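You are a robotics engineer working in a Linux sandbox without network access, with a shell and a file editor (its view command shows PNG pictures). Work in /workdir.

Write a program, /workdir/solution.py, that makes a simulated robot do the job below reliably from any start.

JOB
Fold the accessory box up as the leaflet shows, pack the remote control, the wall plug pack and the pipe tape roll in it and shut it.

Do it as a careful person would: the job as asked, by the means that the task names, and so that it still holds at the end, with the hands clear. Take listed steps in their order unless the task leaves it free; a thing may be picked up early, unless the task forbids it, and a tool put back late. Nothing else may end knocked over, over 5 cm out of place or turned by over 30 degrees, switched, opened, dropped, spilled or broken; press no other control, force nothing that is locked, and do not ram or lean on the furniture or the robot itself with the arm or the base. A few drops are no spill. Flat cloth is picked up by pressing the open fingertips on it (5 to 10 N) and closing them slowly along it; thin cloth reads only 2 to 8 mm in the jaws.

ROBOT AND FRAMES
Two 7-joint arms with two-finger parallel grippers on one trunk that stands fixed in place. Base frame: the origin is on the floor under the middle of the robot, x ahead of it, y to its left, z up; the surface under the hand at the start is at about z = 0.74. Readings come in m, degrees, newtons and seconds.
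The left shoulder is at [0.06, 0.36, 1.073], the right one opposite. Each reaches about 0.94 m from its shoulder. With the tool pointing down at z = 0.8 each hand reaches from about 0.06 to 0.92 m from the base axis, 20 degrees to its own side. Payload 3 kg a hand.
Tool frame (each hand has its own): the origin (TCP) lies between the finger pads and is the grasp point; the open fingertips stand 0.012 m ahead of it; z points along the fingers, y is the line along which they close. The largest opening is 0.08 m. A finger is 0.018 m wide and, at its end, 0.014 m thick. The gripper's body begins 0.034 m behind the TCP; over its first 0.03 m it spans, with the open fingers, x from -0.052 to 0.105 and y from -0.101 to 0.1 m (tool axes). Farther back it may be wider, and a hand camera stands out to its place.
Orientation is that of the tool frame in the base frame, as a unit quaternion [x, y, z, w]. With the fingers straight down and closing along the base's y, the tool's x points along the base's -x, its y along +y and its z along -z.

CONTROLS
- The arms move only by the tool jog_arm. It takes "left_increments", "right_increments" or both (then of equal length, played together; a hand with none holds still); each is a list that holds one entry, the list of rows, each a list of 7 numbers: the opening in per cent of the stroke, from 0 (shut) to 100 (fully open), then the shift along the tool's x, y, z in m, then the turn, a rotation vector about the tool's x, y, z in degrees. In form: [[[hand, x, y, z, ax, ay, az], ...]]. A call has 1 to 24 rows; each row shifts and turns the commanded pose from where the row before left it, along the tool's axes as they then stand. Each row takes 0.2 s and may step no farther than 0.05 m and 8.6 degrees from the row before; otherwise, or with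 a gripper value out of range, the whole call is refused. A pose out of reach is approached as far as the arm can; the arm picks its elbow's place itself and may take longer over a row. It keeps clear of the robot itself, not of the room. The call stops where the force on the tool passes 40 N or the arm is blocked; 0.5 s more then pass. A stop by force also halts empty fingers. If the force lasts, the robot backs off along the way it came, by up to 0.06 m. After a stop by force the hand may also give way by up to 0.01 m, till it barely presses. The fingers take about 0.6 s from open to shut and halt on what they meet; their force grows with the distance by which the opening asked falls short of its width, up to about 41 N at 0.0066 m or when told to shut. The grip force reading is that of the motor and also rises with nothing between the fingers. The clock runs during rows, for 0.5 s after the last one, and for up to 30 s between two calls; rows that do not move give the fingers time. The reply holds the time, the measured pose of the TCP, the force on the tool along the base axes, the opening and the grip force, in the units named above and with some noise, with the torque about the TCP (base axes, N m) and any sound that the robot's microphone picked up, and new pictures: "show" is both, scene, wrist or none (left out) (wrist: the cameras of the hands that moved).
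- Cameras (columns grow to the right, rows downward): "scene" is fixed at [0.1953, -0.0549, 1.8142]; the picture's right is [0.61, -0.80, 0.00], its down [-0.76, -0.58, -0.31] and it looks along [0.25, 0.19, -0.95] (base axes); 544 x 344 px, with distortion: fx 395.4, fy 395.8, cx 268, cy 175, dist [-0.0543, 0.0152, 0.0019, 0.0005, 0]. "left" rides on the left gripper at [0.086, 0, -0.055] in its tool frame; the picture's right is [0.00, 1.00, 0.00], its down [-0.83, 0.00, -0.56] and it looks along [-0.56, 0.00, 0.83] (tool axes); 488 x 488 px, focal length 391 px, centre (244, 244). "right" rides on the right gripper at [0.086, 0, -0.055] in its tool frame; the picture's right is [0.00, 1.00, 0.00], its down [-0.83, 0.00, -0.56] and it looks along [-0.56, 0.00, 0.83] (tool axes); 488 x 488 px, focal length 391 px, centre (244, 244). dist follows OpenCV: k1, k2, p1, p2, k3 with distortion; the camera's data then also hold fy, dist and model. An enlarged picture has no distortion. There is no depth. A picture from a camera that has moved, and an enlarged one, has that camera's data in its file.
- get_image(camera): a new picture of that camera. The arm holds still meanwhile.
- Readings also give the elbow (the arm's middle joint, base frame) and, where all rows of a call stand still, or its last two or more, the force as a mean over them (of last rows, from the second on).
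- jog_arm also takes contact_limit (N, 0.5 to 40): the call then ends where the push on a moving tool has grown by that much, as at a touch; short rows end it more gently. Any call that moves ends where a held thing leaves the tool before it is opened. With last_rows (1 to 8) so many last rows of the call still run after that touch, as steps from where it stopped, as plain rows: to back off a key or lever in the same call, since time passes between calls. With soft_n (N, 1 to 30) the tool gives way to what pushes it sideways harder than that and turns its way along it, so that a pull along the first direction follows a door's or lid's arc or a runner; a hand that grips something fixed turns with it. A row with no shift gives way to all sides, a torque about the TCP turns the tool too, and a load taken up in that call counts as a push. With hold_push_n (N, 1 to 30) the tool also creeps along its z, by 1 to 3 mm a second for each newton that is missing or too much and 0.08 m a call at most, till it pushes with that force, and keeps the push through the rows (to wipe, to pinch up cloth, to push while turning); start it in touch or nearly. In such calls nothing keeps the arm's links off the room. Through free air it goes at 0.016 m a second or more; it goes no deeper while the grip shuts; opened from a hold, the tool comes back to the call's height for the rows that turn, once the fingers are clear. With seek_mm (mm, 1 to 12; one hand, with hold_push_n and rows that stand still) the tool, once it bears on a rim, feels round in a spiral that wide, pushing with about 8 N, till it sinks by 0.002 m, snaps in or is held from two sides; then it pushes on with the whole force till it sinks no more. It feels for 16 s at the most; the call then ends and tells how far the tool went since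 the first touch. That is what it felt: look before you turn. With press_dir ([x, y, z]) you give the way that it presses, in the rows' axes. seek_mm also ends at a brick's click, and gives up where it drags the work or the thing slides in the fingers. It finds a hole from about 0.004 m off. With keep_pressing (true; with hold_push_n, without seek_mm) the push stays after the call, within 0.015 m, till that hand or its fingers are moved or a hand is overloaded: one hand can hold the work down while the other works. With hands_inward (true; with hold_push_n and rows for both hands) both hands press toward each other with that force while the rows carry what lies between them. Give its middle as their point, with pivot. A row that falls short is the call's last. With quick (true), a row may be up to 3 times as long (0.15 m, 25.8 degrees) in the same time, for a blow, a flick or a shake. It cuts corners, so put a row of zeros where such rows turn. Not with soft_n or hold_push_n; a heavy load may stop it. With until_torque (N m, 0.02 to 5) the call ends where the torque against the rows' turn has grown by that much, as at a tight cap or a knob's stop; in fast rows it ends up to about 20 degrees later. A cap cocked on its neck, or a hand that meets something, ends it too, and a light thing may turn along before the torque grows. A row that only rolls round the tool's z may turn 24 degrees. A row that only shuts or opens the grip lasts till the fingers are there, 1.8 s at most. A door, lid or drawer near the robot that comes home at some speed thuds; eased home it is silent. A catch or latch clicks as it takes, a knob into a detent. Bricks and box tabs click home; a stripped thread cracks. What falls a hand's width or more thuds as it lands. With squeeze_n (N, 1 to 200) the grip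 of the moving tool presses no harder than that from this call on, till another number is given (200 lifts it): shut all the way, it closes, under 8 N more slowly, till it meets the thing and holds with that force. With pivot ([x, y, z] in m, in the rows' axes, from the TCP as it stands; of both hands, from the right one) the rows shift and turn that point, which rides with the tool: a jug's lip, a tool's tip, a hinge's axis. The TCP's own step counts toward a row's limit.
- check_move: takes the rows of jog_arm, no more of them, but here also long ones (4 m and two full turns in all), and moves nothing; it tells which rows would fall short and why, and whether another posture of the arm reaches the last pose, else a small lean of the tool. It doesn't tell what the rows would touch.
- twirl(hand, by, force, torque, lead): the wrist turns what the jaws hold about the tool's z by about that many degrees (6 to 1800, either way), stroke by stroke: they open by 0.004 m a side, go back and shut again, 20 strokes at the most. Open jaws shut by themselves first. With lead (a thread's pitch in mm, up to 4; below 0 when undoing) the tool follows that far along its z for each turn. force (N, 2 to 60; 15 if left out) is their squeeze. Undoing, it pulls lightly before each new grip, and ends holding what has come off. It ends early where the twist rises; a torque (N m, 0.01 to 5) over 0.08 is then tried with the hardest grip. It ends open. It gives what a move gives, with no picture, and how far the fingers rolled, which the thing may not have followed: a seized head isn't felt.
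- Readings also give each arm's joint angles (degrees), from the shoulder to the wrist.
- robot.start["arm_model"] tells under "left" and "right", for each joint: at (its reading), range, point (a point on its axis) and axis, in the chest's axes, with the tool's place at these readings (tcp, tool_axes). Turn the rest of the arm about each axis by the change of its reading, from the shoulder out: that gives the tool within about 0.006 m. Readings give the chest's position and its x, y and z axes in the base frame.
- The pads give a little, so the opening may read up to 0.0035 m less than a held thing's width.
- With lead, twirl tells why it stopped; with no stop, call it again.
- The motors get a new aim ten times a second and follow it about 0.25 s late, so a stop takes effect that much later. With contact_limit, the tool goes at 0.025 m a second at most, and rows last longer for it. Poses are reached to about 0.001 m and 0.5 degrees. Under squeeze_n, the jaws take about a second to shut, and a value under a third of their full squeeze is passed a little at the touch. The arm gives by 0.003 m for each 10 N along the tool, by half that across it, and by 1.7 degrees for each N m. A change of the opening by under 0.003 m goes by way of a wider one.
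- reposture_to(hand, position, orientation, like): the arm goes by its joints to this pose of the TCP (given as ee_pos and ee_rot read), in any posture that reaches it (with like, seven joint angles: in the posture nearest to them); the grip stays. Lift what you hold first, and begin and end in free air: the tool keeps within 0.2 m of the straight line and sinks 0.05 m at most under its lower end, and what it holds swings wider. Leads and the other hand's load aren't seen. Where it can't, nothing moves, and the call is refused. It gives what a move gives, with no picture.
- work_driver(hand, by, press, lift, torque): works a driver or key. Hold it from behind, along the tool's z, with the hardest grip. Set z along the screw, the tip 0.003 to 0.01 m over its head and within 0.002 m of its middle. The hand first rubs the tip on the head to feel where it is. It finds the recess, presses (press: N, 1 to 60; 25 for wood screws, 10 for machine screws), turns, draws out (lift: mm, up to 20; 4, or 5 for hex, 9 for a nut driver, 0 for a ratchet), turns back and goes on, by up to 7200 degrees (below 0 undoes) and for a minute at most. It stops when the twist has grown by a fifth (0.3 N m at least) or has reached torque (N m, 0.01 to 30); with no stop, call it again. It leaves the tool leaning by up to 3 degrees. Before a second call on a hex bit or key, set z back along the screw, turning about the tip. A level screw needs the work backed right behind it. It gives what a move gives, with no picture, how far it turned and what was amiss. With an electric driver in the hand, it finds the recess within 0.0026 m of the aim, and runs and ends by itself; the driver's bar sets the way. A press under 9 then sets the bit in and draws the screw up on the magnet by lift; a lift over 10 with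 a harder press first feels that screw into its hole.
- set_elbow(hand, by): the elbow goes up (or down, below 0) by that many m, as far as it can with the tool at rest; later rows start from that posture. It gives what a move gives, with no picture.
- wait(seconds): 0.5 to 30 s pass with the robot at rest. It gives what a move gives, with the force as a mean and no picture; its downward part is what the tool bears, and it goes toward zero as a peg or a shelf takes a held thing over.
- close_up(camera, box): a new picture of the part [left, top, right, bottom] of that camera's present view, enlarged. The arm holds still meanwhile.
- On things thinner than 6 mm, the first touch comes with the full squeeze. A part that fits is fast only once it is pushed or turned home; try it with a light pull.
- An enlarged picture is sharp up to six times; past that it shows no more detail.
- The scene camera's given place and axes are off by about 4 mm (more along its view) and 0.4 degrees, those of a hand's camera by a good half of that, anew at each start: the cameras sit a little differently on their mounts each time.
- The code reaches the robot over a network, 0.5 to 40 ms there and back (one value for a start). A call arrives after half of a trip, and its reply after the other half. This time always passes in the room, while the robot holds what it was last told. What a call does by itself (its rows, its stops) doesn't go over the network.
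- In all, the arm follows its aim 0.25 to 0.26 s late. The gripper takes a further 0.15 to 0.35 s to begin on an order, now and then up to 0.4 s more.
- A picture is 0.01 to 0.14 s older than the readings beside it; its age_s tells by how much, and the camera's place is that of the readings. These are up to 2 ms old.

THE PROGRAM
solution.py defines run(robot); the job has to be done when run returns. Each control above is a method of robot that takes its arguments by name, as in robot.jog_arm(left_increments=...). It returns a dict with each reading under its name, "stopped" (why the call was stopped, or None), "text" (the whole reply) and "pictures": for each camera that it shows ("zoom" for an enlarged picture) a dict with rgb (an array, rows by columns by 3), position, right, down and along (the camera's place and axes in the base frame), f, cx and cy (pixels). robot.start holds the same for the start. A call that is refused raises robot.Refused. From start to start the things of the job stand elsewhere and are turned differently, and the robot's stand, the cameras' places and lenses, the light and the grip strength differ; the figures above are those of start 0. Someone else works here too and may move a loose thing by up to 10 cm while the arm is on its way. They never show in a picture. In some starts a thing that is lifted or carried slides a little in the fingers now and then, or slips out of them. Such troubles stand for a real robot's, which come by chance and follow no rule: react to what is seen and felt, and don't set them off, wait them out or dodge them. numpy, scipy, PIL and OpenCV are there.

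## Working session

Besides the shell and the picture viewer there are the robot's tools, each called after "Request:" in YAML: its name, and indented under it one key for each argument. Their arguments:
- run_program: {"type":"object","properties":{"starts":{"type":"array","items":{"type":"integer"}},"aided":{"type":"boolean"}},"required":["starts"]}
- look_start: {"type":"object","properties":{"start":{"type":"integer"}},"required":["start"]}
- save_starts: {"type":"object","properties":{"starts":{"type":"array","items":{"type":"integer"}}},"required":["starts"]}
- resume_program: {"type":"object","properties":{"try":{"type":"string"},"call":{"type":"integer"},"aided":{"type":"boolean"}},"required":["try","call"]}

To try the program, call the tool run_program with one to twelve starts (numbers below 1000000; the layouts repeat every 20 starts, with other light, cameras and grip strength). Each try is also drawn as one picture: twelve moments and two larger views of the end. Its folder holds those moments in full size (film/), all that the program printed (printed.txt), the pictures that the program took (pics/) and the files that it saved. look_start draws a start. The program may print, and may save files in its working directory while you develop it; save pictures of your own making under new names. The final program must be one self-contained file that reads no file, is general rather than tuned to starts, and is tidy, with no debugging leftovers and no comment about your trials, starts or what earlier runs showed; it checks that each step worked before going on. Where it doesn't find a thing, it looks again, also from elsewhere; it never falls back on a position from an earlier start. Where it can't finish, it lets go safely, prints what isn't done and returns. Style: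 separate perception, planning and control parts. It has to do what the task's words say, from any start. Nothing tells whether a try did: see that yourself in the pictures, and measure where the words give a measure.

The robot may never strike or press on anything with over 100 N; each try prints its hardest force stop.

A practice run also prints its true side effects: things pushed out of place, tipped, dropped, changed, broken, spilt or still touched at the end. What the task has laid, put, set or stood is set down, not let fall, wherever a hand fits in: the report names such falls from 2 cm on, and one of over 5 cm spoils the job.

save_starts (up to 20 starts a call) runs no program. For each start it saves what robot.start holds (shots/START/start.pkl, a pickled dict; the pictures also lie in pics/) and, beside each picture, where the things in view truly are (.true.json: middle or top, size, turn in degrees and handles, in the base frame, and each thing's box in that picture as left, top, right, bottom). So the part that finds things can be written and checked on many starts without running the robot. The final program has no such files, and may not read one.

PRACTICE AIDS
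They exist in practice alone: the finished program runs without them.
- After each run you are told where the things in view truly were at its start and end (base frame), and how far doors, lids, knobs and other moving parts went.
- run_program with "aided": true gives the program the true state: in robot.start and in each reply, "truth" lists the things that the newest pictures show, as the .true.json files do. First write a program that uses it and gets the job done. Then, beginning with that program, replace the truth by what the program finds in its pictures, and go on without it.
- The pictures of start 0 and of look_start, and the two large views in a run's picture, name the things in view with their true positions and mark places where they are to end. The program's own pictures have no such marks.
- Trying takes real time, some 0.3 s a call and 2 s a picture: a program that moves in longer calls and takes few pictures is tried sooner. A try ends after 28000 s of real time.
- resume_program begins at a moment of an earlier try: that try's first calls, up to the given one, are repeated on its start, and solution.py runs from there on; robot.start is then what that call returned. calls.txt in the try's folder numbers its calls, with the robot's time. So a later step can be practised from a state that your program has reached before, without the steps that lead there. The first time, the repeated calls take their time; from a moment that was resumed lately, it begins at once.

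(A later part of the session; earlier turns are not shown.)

```bash
cd /workdir/dev; ls; cat mk.sh; cat x.py; wc -l src/*; cat src/10_geometry.py src/20_truth.py
```

```text
arms.py
e1.py
e10.py
e11.py
e12.py
e13.py
e14.py
e15.py
e16.py
e17.py
e2.py
e3.py
e4.py
e5.py
e6.py
e7.py
e8.py
e9.py
fake.py
kin.py
last.sh
layouts.py
lib0.py
mk.sh
mont.py
opt.py
post.py
rect.py
src
t.py
x.py
#!/bin/bash
cd /workdir; cat dev/src/10_geometry.py dev/src/20_truth.py dev/src/40_control.py dev/src/50_fold.py $1 > solution.py


def run(robot):
    job = Job(robot); arms = job.arms
    box = job.box = Frame((0.46, 0, 0.74), 0)
    arms.aim[LEFT] = arms.aim[LEFT]._replace(opening=0)
    arms.move({LEFT: job.holding(LEFT, HOLD_AT)}, 20)
    job.swap_holder(RIGHT)
    job.raise_side_wall(LEFT, False)
    job.roll_inner_wall(LEFT)
    arms.jaws(LEFT, 36, rows=1, show='both')
    job.log('end')
   92 src/10_geometry.py
   47 src/20_truth.py
  161 src/40_control.py
  360 src/50_fold.py
  660 total
"""Folds a roll-end mailer box from its blank, packs three accessories in it and shuts it.

Plans are written in the box frame, in millimetres and degrees: the origin lies on the table under the
middle of the box's base, u runs toward the lid, v to the left and w up.
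"""
from collections import namedtuple

import cv2
import numpy as np
from scipy.optimize import least_squares
from scipy.spatial.transform import Rotation

# ======================================================================================================
# Geometry
# ======================================================================================================

LEFT, RIGHT = 1, -1
HAND = {LEFT: 'left', RIGHT: 'right'}
TIP_AHEAD = 0.012

HALF_DEPTH = 61.5
HALF_WIDTH = 103.3
WALL = 62.0
MID_CARD = 1.5
SPRING_BACK = 31.0

Pose = namedtuple('Pose', 'position axes opening')


class Failed(Exception):
    """A step could not be done."""


def vec(*values):
    return np.array(values, float)


def turn(axis, degrees):
    return Rotation.from_euler(axis, degrees, degrees=True).as_matrix()


def sin(degrees):
    return np.sin(np.radians(degrees))


def cos(degrees):
    return np.cos(np.radians(degrees))


def wrap(degrees, period=360.0):
    return (degrees + period / 2) % period - period / 2


def steps(first, last, step):
    """Evenly spaced values after first, up to and including last."""
    count = max(1, int(np.ceil(abs(last - first) / step)))
    return np.linspace(first, last, count + 1)[1:]


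def attitude(side, spin=0.0, out=0.0, away=0.0, swing=0.0):
    """Tool axes of a hand that points down with its camera toward the robot, then is turned.

    spin rolls the camera toward the hand's own side, out leans the wrist to that side, away leans it away
    from the robot, and swing turns the leaning hand about the vertical in the same sense as spin.
    """
    return (turn('z', -side * swing) @ turn('y', away) @ turn('x', -side * out) @ turn('z', -side * spin)
            @ np.diag([-1.0, 1.0, -1.0]))


class Frame:
    """A level frame on the table."""

    def __init__(self, origin, yaw):
        self.origin = np.array(origin, float)
        self.yaw = float(yaw)
        self.axes = turn('z', yaw)

    def to_world(self, points):
        return self.origin + np.asarray(points, float) @ self.axes.T / 1000

    def to_local(self, points):
        return (np.asarray(points, float) - self.origin) @ self.axes * 1000

    def shifted(self, u=0.0, v=0.0, w=0.0, yaw=0.0):
        return Frame(self.to_world((u, v, w)), self.yaw + yaw)

    def pose(self, tip, axes, opening=None):
        """The tool pose that has the middle between the fingertips at tip; opening is in mm."""
        axes = self.axes @ axes
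        return Pose(self.to_world(tip) - TIP_AHEAD * axes[:, 2], axes, opening)


JOINTS = True


class Eyes:
    """DEV stub: answers from the aided truth."""

    def __init__(self, arms):
        self.arms = arms
        self.known = {}
        self.table = 0.74

    def things(self):
        t = self.arms.reply.get('truth') or []
        if isinstance(t, dict):
            t = t.get('things', t)
        now = {x['name'].replace('accessory box ', ''): x for x in t}
        self.known.update(now)
        return now

    def box(self):
        T = self.things()
        b = self.known['accessory box']
        yaw = b['yaw'] + 90
        for name, extra in (('left outer wall', 0), ('right outer wall', 180), ('back wall', 90), ('front wall', -90)):
            if name in T:
                yaw = np.degrees(np.arctan2(T[name]['axis'][1], T[name]['axis'][0])) + extra
                break
        return Frame([*b['centre'][:2], self.table], wrap(yaw))

    def angle(self, name):
        self.things()
        return self.known[name]['now']

    def log(self, tag, frame, *sides):
        T = self.things()
        short = lambda k: ''.join(w[0] for w in k.split())
        b = T.get('accessory box')
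        text = f"{self.arms.reply['time']:6.1f} {tag}"
        if b:
            text += ' box ' + str(np.round(frame.to_local(b['centre'])).astype(int).tolist()) + f" y{wrap(self.box().yaw - frame.yaw):.1f}" + (f" t{b['tilt']}" if b['tilt'] else '')
        text += ' ' + ' '.join(f"{short(k)}={v['now']:.0f}" for k, v in sorted(T.items()) if 'now' in v and abs(v['now']) > 1.5)
        for s in sides:
            text += f" | {HAND[s][0]} {np.round(self.arms.tip(s, frame), 1).tolist()} F{np.round(self.arms.force(s, frame)).astype(int).tolist()} o{self.arms.width(s):.1f}"
            if JOINTS: text += ' q' + ','.join(f'{x:.0f}' for x in self.arms.reply[HAND[s] + '_joint angles'])
        print(text)
```

```bash
cd /workdir/dev; cat src/40_control.py
```

```text
# ======================================================================================================
# Control
# ======================================================================================================

ROW_TIME = 0.2
ROWS_PER_CALL = 24
FULL_OPENING = 80.0
YIELD = 0.45            # mm that a hand gives for each newton
FAST, STEADY, SLOW, CREEP = 220.0, 80.0, 25.0, 4.5


class Stopped(Failed):
    """A move ended before its last pose."""


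class Slipped(Stopped):
    """A move ended because the jaws lost what they had."""


def solve_joints(model, chest, pose, seed):
    """Joint angles near the seed at which an arm has its tool at the pose; all in degrees."""
    points, axes = np.array(model['point']) + chest, np.array(model['axis'])
    low, high = (np.array(model['range']) + (3, -3)).T
    joints = np.array(seed, float)
    for _ in range(100):
        rotation, offset, lines = np.eye(3), np.zeros(3), []
        for point, axis, angle in zip(points, axes, joints - model['at']):
            lines.append((rotation @ point + offset, rotation @ axis))
            step = Rotation.from_rotvec(axis * angle, degrees=True).as_matrix()
            rotation, offset = rotation @ step, offset + rotation @ (point - step @ point)
        tcp = rotation @ (model['tcp'] + chest) + offset
        askew = Rotation.from_matrix(pose.axes @ (rotation @ np.transpose(model['tool_axes'])).T).as_rotvec()
        error = np.r_[pose.position - tcp, 0.3 * askew]
        if np.linalg.norm(error) < 3e-4:
            break
        jacobian = np.array([np.r_[np.cross(axis, tcp - point), 0.3 * axis] for point, axis in lines]).T
        change = np.degrees(jacobian.T @ np.linalg.solve(jacobian @ jacobian.T + 1e-4 * np.eye(6), error))
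        joints = np.clip(joints + change * min(1.0, 17.0 / np.abs(change).max()), low, high)
    return joints


class Arms:
    """Moves both hands through absolute poses and keeps the newest readings."""

    def __init__(self, robot):
        self.robot = robot
        self.reply = robot.start
        self.models = robot.start['arm_model']
        self.aim = {}
        self.clicked = False
        for side in HAND:
            self.aim[side] = self.measured(side)

    def measured(self, side):
        name = HAND[side]
        return Pose(np.array(self.reply[name + '_ee_pos']),
                    Rotation.from_quat(self.reply[name + '_ee_rot']).as_matrix(), self.width(side))

    def width(self, side):
        return 1000 * self.reply[HAND[side] + '_gripper_width']

    def force(self, side, frame):
        """The force on the tool along the frame's axes."""
        return np.array(self.reply[HAND[side] + '_ft_force']) @ frame.axes

    def tip(self, side, frame):
        pose = self.measured(side)
        return frame.to_local(pose.position + TIP_AHEAD * pose.axes[:, 2])

    def aimed_tip(self, side, frame):
        pose = self.aim[side]
        return frame.to_local(pose.position + TIP_AHEAD * pose.axes[:, 2])

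    def move(self, paths, speed=FAST, turn_rate=42.0, **options):
        """Plays the paths (a pose or a list of poses for each side) together; speed is in mm/s."""
        paths = {side: [path] if isinstance(path, Pose) else list(path) for side, path in paths.items()}
        track = self._interpolate(paths, speed * ROW_TIME / 1000, turn_rate * ROW_TIME)
        for first in range(0, len(track), ROWS_PER_CALL):
            rows = {side: [] for side in paths}
            for poses in track[first:first + ROWS_PER_CALL]:
                for side, pose in poses.items():
                    rows[side].append(self._row(self.aim[side], pose))
                    self.aim[side] = pose
            self._take(self.robot.jog_arm(**{HAND[side] + '_increments': [rows[side]] for side in rows}, **options))
            self._check([side for side in paths if np.any(np.abs(np.array(rows[side])[:, 1:]) > 1e-9)])

    def insist(self, paths, *args, **options):
        """A move of jaws that work on springy card, which may come and go between them."""
        for _ in range(3):
            try:
                return self.move(paths, *args, **options)
            except Slipped:
                paths = {side: path if isinstance(path, Pose) else path[-1] for side, path in paths.items()}
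        return self.move(paths, *args, **options)

    def shift(self, side, frame, by, speed=SLOW, **options):
        aim = self.aim[side]
        self.insist({side: aim._replace(position=aim.position + frame.axes @ np.asarray(by, float) / 1000)},
                    speed, **options)

    def jaws(self, side, opening, rows=3, **options):
        self.move({side: [self.aim[side]._replace(opening=opening)] * rows}, **options)

    def settle(self, side, frame, tip, speed=SLOW):
        """Takes out what a free hand's fingertips are off the given place."""
        self.shift(side, frame, np.asarray(tip, float) - self.tip(side, frame), speed)

    def reposture(self, side, pose, seed):
        like = solve_joints(self.models[HAND[side]], np.array(self.reply['chest position']), pose, seed)
        self._take(self.robot.reposture_to(hand=HAND[side], position=pose.position.tolist(), like=like.tolist(),
                                           orientation=Rotation.from_matrix(pose.axes).as_quat().tolist()))
        self.aim[side] = pose._replace(opening=self.aim[side].opening)
        self._check([side])

    def rest(self, seconds=0.5):
        self._take(self.robot.wait(seconds=seconds))

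    def _take(self, reply):
        self.reply = reply
        self.clicked = self.clicked or 'click' in reply['text']

    def _check(self, sides):
        """Raises Stopped where the call was stopped or a hand is farther off than its load explains."""
        if self.reply['stopped']:
            for side in HAND:
                self.aim[side] = self.measured(side)._replace(opening=self.aim[side].opening)
            raise (Slipped if 'left the tool' in self.reply['stopped'] else Stopped)(self.reply['stopped'])
        for side in sides:
            now, aim = self.measured(side), self.aim[side]
            load = np.linalg.norm(self.reply[HAND[side] + '_ft_force'])
            off = 1000 * np.linalg.norm(now.position - aim.position)
            askew = np.degrees(Rotation.from_matrix(now.axes.T @ aim.axes).magnitude())
            if off > 4.0 + 0.7 * load or askew > 4.0:
                self.aim[side] = now._replace(opening=aim.opening)
                raise Stopped(f'the {HAND[side]} hand fell short by {off:.0f} mm and {askew:.0f} degrees')

    def _interpolate(self, paths, stride, swing):
        last = {side: self.aim[side] for side in paths}
        track = []
        for index in range(max(map(len, paths.values()))):
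            goals = {side: path[min(index, len(path) - 1)] for side, path in paths.items()}
            turns = {side: Rotation.from_matrix(last[side].axes.T @ goal.axes).as_rotvec()
                     for side, goal in goals.items()}
            length = max(max(np.linalg.norm(goal.position - last[side].position) / stride,
                             np.degrees(np.linalg.norm(turns[side])) / swing) for side, goal in goals.items())
            count = max(1, int(np.ceil(length - 1e-6)))
            for share in np.arange(1, count + 1) / count:
                track.append({side: Pose(last[side].position + share * (goal.position - last[side].position),
                                         last[side].axes @ Rotation.from_rotvec(share * turns[side]).as_matrix(),
                                         last[side].opening if goal.opening is None else goal.opening)
                              for side, goal in goals.items()})
            last = track[-1]
        return track

    @staticmethod
    def _row(before, after):
        shift = before.axes.T @ (after.position - before.position)
        swing = Rotation.from_matrix(before.axes.T @ after.axes).as_rotvec(degrees=True)
        return [float(np.clip(100 * after.opening / FULL_OPENING, 0, 100)), *shift.tolist(), *swing.tolist()]
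```

```bash
cd /workdir/dev; cat src/50_fold.py
```

```text
# ======================================================================================================
# The job
# ======================================================================================================

def upright_posture(spin):
    return [20, 15, 10, 135, -5, 30, 40 - spin]


class Job:
    def __init__(self, robot):
        self.arms = Arms(robot)
        self.eyes = Eyes(self.arms)
        self.box = None

    def tag(self, name):
        if type(self.arms.robot).__name__ == 'Fake':
            self.arms.robot.tag = name

    def log(self, tag, *sides):
        self.eyes.log(tag, self.box, *sides)

    def standby(self, side, spin=0.0, opening=None):
        return Frame((0.47, 0, self.eyes.table), 0).pose((0, side * 340, 260), attitude(side, spin), opening)

    def bear(self, side, wanted, within=2.5, speed=10.0, until_click=False):
        """Shifts a hand that is in touch till the force on it is the wanted one."""
        for _ in range(6):
            missing = np.asarray(wanted, float) - self.arms.force(side, self.box)
            if np.linalg.norm(missing) < within or until_click and self.arms.clicked:
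                return True
            self.arms.shift(side, self.box, np.clip(-0.9 * YIELD * missing, -8, 8), speed)
        return False

    def pin(self, side, wanted):
        """Sets fingertips that hover 3 mm over the card down on it and loads them."""
        self.arms.shift(side, self.box, (0, 0, -4.5), CREEP)
        if not self.bear(side, wanted):
            raise Failed(f'the {HAND[side]} hand finds no hold on the card')

    # -- front wall ------------------------------------------------------------------------------------

    def lift_front_wall(self, side):
        arms, other, v = self.arms, -side, side * 30.0
        box = self.box
        lifting = attitude(side, away=2)
        pinning = attitude(other, spin=-90, out=40, swing=45)
        self.tag('lift')
        arms.reposture(other, box.pose((40, other * 150, 200), pinning), [15, 20, 10, 120, 40, 60, 90])
        arms.move({side: box.pose((-138, v, 60), lifting, 0), other: box.pose((48, v, 60), pinning, 0)})
        arms.move({side: box.pose((-138, v, 5), lifting), other: box.pose((48, v, 12), pinning)}, STEADY)
        arms.settle(side, box, (-136, v, 2.0), 10)
        arms.settle(side, box, (-130.5, v, 1.0), CREEP)
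        self.log('at edge', side, other)
        self.pin(other, (7, 0, 25))
        self.log('pinned', side, other)
        for _ in range(8):
            push = -arms.force(side, box)[0]
            if push > 16:
                break
            arms.shift(side, box, (np.clip((17 - push) * YIELD, 0.3, 2 if push < 3 else 4), 0, 0), 2 if push < 3 else 5)
        self.log('loaded', side, other)
        self.box = box = box.shifted(u=arms.tip(side, box)[0] + HALF_DEPTH + WALL + 9)

        def edge(angle):
            return vec(-WALL * cos(angle) - sin(angle), 0, WALL * sin(angle) - cos(angle))
        reached = 0
        for angle in (8, 14, 20, 28, 37, 46, 54):
            inward = vec(cos(reached), 0, -sin(reached))
            push = -arms.force(side, box) @ inward
            arms.shift(side, box, edge(angle) - edge(reached) + inward * np.clip((17 - push) * 0.4, -2, 2), 10)
            reached = angle
            self.log(f'arc {angle}', side, other)
            if -arms.force(side, box)[0] < 1.5:
                raise Failed('the front wall slipped off the finger')
        arms.move({side: [box.pose((-138, v, 50), lifting), box.pose((-138, v, 10), lifting)]}, 50)
        self.log('backed', side, other)

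        def pushing(angle):
            if angle <= 75:
                return box.pose((-HALF_DEPTH - WALL * cos(angle) - 10.5, v, WALL * sin(angle) - 14), lifting)
            axes = attitude(side, out=np.interp(angle, (75, 110), (0, 14)), away=np.interp(angle, (75, 120), (0, -8)))
            return box.pose((-HALF_DEPTH - 48 * cos(angle) - 10.5, v + side * np.interp(angle, (95, 120), (0, 12)),
                             MID_CARD + 48 * sin(angle) + np.interp(angle, (75, 110), (0, 4))), axes)
        arms.move({side: [pushing(a) for a in steps(20, 120, 5)]}, 35)
        arms.rest(3.5)
        self.log('pushed', side, other)
        arms.move({side: [pushing(100), box.pose((-112, v, 50), lifting)]}, 50)
        arms.shift(other, box, arms.force(other, box) * YIELD + (0, 0, 3), 15)
        arms.move({side: box.pose((-120, side * 60, 130), lifting), other: box.pose((60, other * 120, 160), pinning)})
        self.log('front up')

    def holding(self, side, v, lean=0.0, out=7.0, crease=(-HALF_DEPTH, MID_CARD), reach=28.0, opening=None):
        """The pose of a hand that has the front wall in its jaws, the wall leaning away from the robot."""
        tip = (crease[0] + reach * sin(lean), v, crease[1] + reach * cos(lean))
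        return self.box.pose(tip, attitude(side, spin=90, out=out, away=lean), opening)

    def grip_front_wall(self, side, v, angle):
        arms, box = self.arms, self.box
        self.tag('grip')
        slant = -HALF_DEPTH - 45 * cos(angle)
        gap = 3 + 34 * abs(cos(angle))
        axes = attitude(side, spin=90, out=7)
        arms.move({side: box.pose((slant, v, 110), axes, gap + 30)})
        arms.move({side: box.pose((slant, v, 29.5), axes)}, STEADY)
        arms.jaws(side, gap + 3, rows=2)
        arms.move({side: [box.pose((slant + (-HALF_DEPTH - slant) * k, v, 29.5), axes, gap * (1 - k))
                          for k in (0.25, 0.5, 0.75, 1, 1, 1)]})
        self.log('gripped', side)

    # -- back wall -------------------------------------------------------------------------------------

    def fold_back_wall(self, side, v, final=152.0):
        arms, box, other = self.arms, self.box, -side
        pinning = attitude(other, spin=180, away=20, out=12)
        self.tag('back pin')
        arms.reposture(other, box.pose((150, other * 160, 200), pinning), upright_posture(180))
        arms.move({other: [box.pose((114, other * 80, 60), pinning, 0)]})
        arms.move({other: [box.pose((114, other * 80, 11.5), pinning)]}, STEADY)
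        self.pin(other, (0, 0, 16))
        self.log('pinned', side, other)

        def swung(angle, short=0.0, drawn=0.0):
            radius = 2 * HALF_DEPTH - short
            return self.holding(side, v, np.interp(angle, (90, 120, 130), (0, 30, 35)),
                                crease=(HALF_DEPTH - drawn - radius * cos(angle), MID_CARD + radius * sin(angle)))
        self.tag('back swing')
        arms.move({side: [swung(a) for a in steps(0, 50, 5)]}, 60)
        self.log('50', side, other)
        arms.move({side: [swung(a, np.interp(a, (70, 100), (0, 5))) for a in steps(50, 100, 5)]}, 60)
        self.log('100', side, other)
        arms.shift(other, box, arms.force(other, box) * YIELD + (0, 0, 3), 15)
        self.log('unpinned', side, other)
        arms.move({other: [box.pose((150, other * 80, 40), pinning), box.pose((200, other * 200, 120), pinning),
                           box.pose((200, other * 330, 200), pinning)]})
        self.tag('back over')
        arms.move({side: [swung(a, np.interp(a, (112, 128), (5, 1))) for a in steps(100, 128, 4)]}, 50)
        self.log('128', side)
        reached = 128
        for a in (136, 144, final):
            arms.move({side: [swung(x, 0) for x in steps(reached, a, 4)]}, 30)
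            reached = a
            self.log(f'over {a}', side)
            if np.linalg.norm(arms.force(side, box)) > 22:
                break
        arms.rest(6)
        self.log('over', side)
        self.tag('back return')
        arms.move({side: [swung(a, 0, np.interp(a, (100, 135), (25, 0))) for a in steps(reached, 0, 6)]}, STEADY)
        self.box = box.shifted(u=-25)
        self.log('returned', side)

    def drag(self, side, v, goal):
        """Slides the box over the table by its front wall."""
        self.tag('drag')
        self.box = goal
        self.arms.move({side: self.holding(side, v)}, STEADY, turn_rate=20)
        self.log('dragged', side)

    def overfold_front_wall(self, side, v, lean=24.0):
        arms = self.arms
        self.tag('front over')
        arms.move({side: [self.holding(side, v, a) for a in steps(0, lean, 4)]})
        arms.rest(3)
        self.log('over', side)
        arms.move({side: [self.holding(side, v, a) for a in steps(lean, 0, 8)]})
        self.log('back', side)

    def swap_holder(self, side):
        """The given hand takes the front wall over from the other one."""
        arms, box, other = self.arms, self.box, -side
        self.tag('swap')
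        axes = attitude(side, spin=90, out=7)
        arms.reposture(side, box.pose((-HALF_DEPTH, side * 170, 150), axes), HOLDING_POSTURE)
        arms.move({side: [box.pose((-HALF_DEPTH, side * HOLD_AT, 90), axes, 36), self.holding(side, side * HOLD_AT)]})
        arms.jaws(side, 0, rows=5)
        self.log('both', side, other)
        arms.jaws(other, 36)
        axes = attitude(other, spin=90, out=7)
        arms.move({other: [box.pose((-HALF_DEPTH, other * HOLD_AT, 90), axes), box.pose((-HALF_DEPTH, other * 170, 130), axes)]})
        self.log('swapped', side)

    # -- ears ------------------------------------------------------------------------------------------

    def peg(self, side, place, axes):
        """The pose of an open hand that has the tip of its inner finger at the place."""
        return self.box.pose(np.asarray(place, float) + side * 47 * axes[:, 1], axes, FULL_OPENING)

    def fold_front_ear(self, side, final=163.0):
        arms, axes = self.arms, attitude(side)
        self.tag('front ear')

        def pushing(angle, height=36.0):
            off = 9 * abs(cos(angle)) + 7 * abs(sin(angle)) + MID_CARD
            return self.peg(side, (-HALF_DEPTH + 40 * sin(angle) - off * cos(angle),
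                                   side * (EAR_CREASE + 40 * cos(angle) + off * sin(angle)), height), axes)
        arms.reposture(side, pushing(-12, 150), FRONT_EAR_POSTURE)
        arms.move({side: [pushing(-12, 110), pushing(-12)]})
        arms.move({side: [pushing(a) for a in steps(-12, final, 10)]}, 50)
        arms.rest(3.5)
        self.log('front ear', side, -side)
        arms.move({side: [pushing(a) for a in steps(final, 70, 20)] + [pushing(70, 100)]}, STEADY)
        self.log('left it')

    def tipped(self, side, pitch, press=0.0):
        """The pose in which the holding hand has tipped the box back about the back wall's crease."""
        return self.holding(side, side * HOLD_AT, pitch, crease=(HALF_DEPTH - 2 * HALF_DEPTH * cos(pitch),
                                                                 MID_CARD + 2 * HALF_DEPTH * sin(pitch) - press))

    def fold_back_ear(self, side, final=160.0, pitch=8.0):
        arms, other = self.arms, -side
        self.tag('back ear')
        lean = 90 - self.eyes.angle('back wall') + pitch

        def pushing(angle, out=0.0):
            def blend(*values):
                return np.interp(angle, (-20, 10, 45, 75, 105, 135), values)
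            axes = attitude(side, spin=blend(97, 78, 50, 22, 0, -3), out=blend(31, 28, 24, 19, 5, 0),
                            away=blend(0, -5, -11, -10, -10, -5))
            radius, off, height = blend(42, 40, 41, 44, 44, 41), blend(14, 15, 15, 13, 12, 11), blend(35, 32, 31, 32, 32, 35)
            ahead = radius * sin(angle) - off * cos(angle)
            place = vec(HALF_DEPTH + height * sin(lean) - ahead * cos(lean),
                        side * (EAR_CREASE + radius * cos(angle) + off * sin(angle)),
                        height * cos(lean) + ahead * sin(lean))
            return self.peg(side, place + (0, side * out, out / 2), axes)
        arms.reposture(side, pushing(-20, 90), BACK_EAR_POSTURE)
        arms.move({side: pushing(-20), other: self.tipped(other, pitch)})
        arms.move({side: [pushing(a) for a in steps(-20, 80, 8)]}, 50)
        self.log('back ear 80', side, -side)
        arms.move({side: [pushing(a) for a in steps(80, final, 8)]}, 50)
        arms.rest(3.5)
        self.log('back ear', side, -side)
        arms.move({side: [pushing(110), self.peg(side, (12, side * 128, 50), attitude(side, away=-5)),
                          self.peg(side, (0, side * 180, 120), attitude(side))]}, STEADY)
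        arms.move({other: [self.tipped(other, a) for a in steps(pitch, 0, 8)]}, STEADY)
        self.log('left it')

    def fold_ears(self, side):
        self.fold_front_ear(side)
        self.fold_back_ear(side)

    # -- side walls ------------------------------------------------------------------------------------

    def lifting(self, side, angle):
        """The pose of a shut hand that bears the side flap's edge without sliding along it."""
        def blend(*values):
            return np.interp(angle, (45, 60, 72, 85), values)
        tip = (blend(-47, -40, -20, 0), side * (HALF_WIDTH + FLAP_REACH * cos(angle) + blend(2, -2, 9, 22.5)),
               MID_CARD + FLAP_REACH * sin(angle) - blend(13.5, 21.5, 26.5, 30.5))
        return self.box.pose(tip, attitude(side, spin=blend(90, 90, 48, 0), out=blend(28, 28, 22, 15)), 0)

    def raise_side_wall(self, side, straighten):
        arms, box, other = self.arms, self.box, -side
        self.tag('raise side')
        axes = attitude(side, spin=90, out=28)
        beside = box.pose((-47, side * 256, 30), axes, 0)
        arms.reposture(side, box.pose((-47, side * 270, 130), axes), RAISING_POSTURE)
        arms.move({side: beside, other: [self.tipped(other, a) for a in steps(0, 40, 8)]}, STEADY * 2)
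        arms.move({side: self.lifting(side, 17.5)}, STEADY)
        self.log('under', side, other)
        arms.move({other: [self.tipped(other, a) for a in steps(40, 0, 8)]}, 60)
        arms.move({other: self.tipped(other, 0, 5)}, 10)
        self.log('down', side, other)
        arms.move({side: [self.lifting(side, a) for a in steps(17.5, 60, 6)]}, 60)
        self.log('60', side, other)
        if straighten:
            self.tag('nudge')

            def behind(angle, v=126.0):
                return box.pose((HALF_DEPTH + 138 * cos(angle) + 28, side * v, 138 * sin(angle)), axes)
            arms.move({side: [self.lifting(side, 45), self.lifting(side, 30), box.pose((-47, side * 265, 70), axes),
                              box.pose((0, side * 255, 150), axes), behind(60, 190), behind(60)]})
            arms.move({side: [behind(a) for a in steps(60, 97, 8)]}, STEADY)
            self.log('nudged', side)
            arms.move({side: [behind(70), behind(70, 190)]}, STEADY)
            arms.move({side: [box.pose((0, side * 255, 150), axes), box.pose((-47, side * 265, 70), axes), beside, self.lifting(side, 17.5)]})
            self.log('back', side)
            arms.move({side: [self.lifting(side, a) for a in steps(17.5, 60, 6)]}, 60)
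            self.tag('raise side')
        arms.move({side: [self.lifting(side, a) for a in steps(60, 85, 3)]}, 60)
        self.log('raised', side, other)

    def straddling(self, side, inner, opening, lean):
        """The pose of a hand whose inner finger has the lower edge of its pad at inner, given as (|v|, w)."""
        axes = attitude(side, out=lean)
        return self.box.pose(vec(0, side * inner[0], inner[1]) + side * opening / 2 * axes[:, 1], axes, opening)

    def roll_inner_wall(self, side):
        arms, other = self.arms, -side
        self.tag('roll')
        arms.move({side: [self.straddling(side, (137, 104), gap, 15) for gap in (14, 28, 42, 56)]})
        arms.move({side: [self.straddling(side, at, 56, 15) for at in ((120, 105), (100, 104), (82, 96), (68, 83))]}, 60)
        self.log('over', side, other)
        arms.move({side: [self.straddling(side, at, 56, 15) for at in ((60, 68), (56, 56))]}, 40)
        self.log('level', side, other)
        arms.insist({side: [self.straddling(side, at, gap, lean) for at, gap, lean in (((59, 45), 50, 12), ((66, 35), 42, 8), ((76, 28), 31, 4))]}, 20)
        self.log('down', side, other)
        astride = self.box.pose((0, side * 100.6, 27), attitude(side), 9)
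        arms.insist({side: [self.straddling(side, (84, 27), 22, 0)] * 2 + [astride] * 4}, 20)
        self.log('nearly', side, other)
        self.press_tabs_home(side)
        arms.jaws(side, 26)
        self.log('opened', side, other)
        arms.move({side: [self.box.pose((0, side * 100.3, 90), attitude(side)), self.box.pose((0, side * 170, 140), attitude(side))]})
        arms.move({other: self.holding(other, other * HOLD_AT)}, 20)
        self.log('rolled', other)

    def press_tabs_home(self, side):
        """The jaws keep the inner wall upright while the palm presses its top down till the tabs click."""
        arms, box = self.arms, self.box
        arms.clicked = False
        arms.shift(side, box, (0, 0, -10), 6)
        for push in (20, 26, 30, 33, 33):
            self.bear(side, (0, 0, push), speed=6, until_click=True)
            self.log(f'press {push}', side)
            for along in (-2.5, 5, -2.5):
                if not arms.clicked:
                    arms.shift(side, box, (along, 0, 0), 6)
            self.log(f'wiggled {arms.clicked}', side)
            if arms.clicked:
                break
        arms.shift(side, box, arms.force(side, box) * YIELD + (0, 0, 1), 20)
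        if not arms.clicked:
            raise Failed(f'the tabs of the {HAND[side]} wall did not click')


FLAP_REACH = 132.5
HOLD_AT = 70.0
RAISING_POSTURE = (-22, -8, 30, 160, 58, 38, -133)
HOLDING_POSTURE = (5, -10, 25, 160, 23, 28, -80)
FRONT_EAR_POSTURE = (22, -13, 8, 162, 4, 30, 26)
BACK_EAR_POSTURE = (-31, 33, 39, 126, 24, 27, -115)
EAR_CREASE = 100.3


def run(robot):
    job = Job(robot)
    job.box = job.eyes.box()
    side = LEFT if job.box.yaw > 0 else RIGHT
    job.lift_front_wall(side)
    job.arms.reposture(-side, job.standby(-side), upright_posture(0))
    job.arms.reposture(side, job.box.pose((-80, side * 100, 150), attitude(side, spin=90)), HOLDING_POSTURE)
    job.arms.jaws(side, 50, rows=1, show='both')
    job.box = job.eyes.box()
    job.grip_front_wall(side, side * HOLD_AT, job.eyes.angle('front wall'))
    job.fold_back_wall(side, side * HOLD_AT)
    job.drag(side, side * HOLD_AT, Frame((0.46, 0, job.eyes.table), 0))
    side = -side
    job.swap_holder(side)
    job.fold_ears(-side)
    job.arms.jaws(-side, 80, rows=1, show='both')
    job.swap_holder(-side)
    job.fold_ears(side)
    job.arms.jaws(side, 80, rows=1, show='both')
    job.raise_side_wall(side, True)
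    job.roll_inner_wall(side)
    job.arms.jaws(side, 36, rows=1, show='both')
    job.swap_holder(side)
    job.raise_side_wall(-side, False)
    job.roll_inner_wall(-side)
    job.arms.jaws(-side, 36, rows=1, show='both')
```

```bash
cd /workdir/dev; cat /tmp/w.py; cat t.py; cat /tmp/c.py
```

```text
import sys; sys.path.insert(0,'/workdir/dev')
from t import *
g=load('''
JOINTS=False
def part(robot):
    job=Job(robot); job.box=job.eyes.box(); side=RIGHT
    job.arms.reposture(-side, job.standby(-side), upright_posture(0))
    job.arms.reposture(side, job.box.pose((-80, side * 100, 150), attitude(side, spin=90)), HOLDING_POSTURE)
    job.grip_front_wall(side, side * HOLD_AT, job.eyes.angle('front wall'))
    side=LEFT
    job.raise_side_wall(side,True)
    job.roll_inner_wall(side)
    job.swap_holder(side)
    job.raise_side_wall(-side,False)
    job.roll_inner_wall(-side)
''')
r=Fake(1,items=False,mu=.6,pose=(.46,0,0),edge=.25,folds={'front wall':66,'back wall':74,'left front ear':88,'right front ear':88,'left back ear':86,'right back ear':86}); go(r,g['part']); r.film(t0=float(sys.argv[1]),t1=float(sys.argv[2]),n=12,eye=(-.55,.25,.1))
import sys,time,traceback,os; sys.path.insert(0,'/workdir/dev')
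from fake import *
def load(extra=''):
    g={'__name__':'sol'}; exec(compile(''.join(open('/workdir/dev/src/'+f).read() for f in ('10_geometry.py','20_truth.py','40_control.py','50_fold.py'))+extra,'sol','exec'),g); return g
def go(r,fn):
    t=time.time()
    try: fn(r)
    except Exception as e: print('EXC',repr(e),[x.name for x in traceback.extract_tb(e.__traceback__)][-4:],traceback.extract_tb(e.__traceback__)[-1].lineno)
    pickle.dump((r.track,{h:np.radians(r.S[h+'_joint angles']) for h in H}),open('/tmp/track.pkl','wb'))
    r.report(); print('real',round(time.time()-t))
if __name__=='__main__':
    g=load(); r=Fake(int(sys.argv[1])); go(r,g['run']); r.film(n=16)
import sys; sys.path.insert(0,'/workdir/dev')
from t import *
g=load("JOINTS=False")
r=Fake(1,items=False,mu=.55); go(r,g['run'])
```

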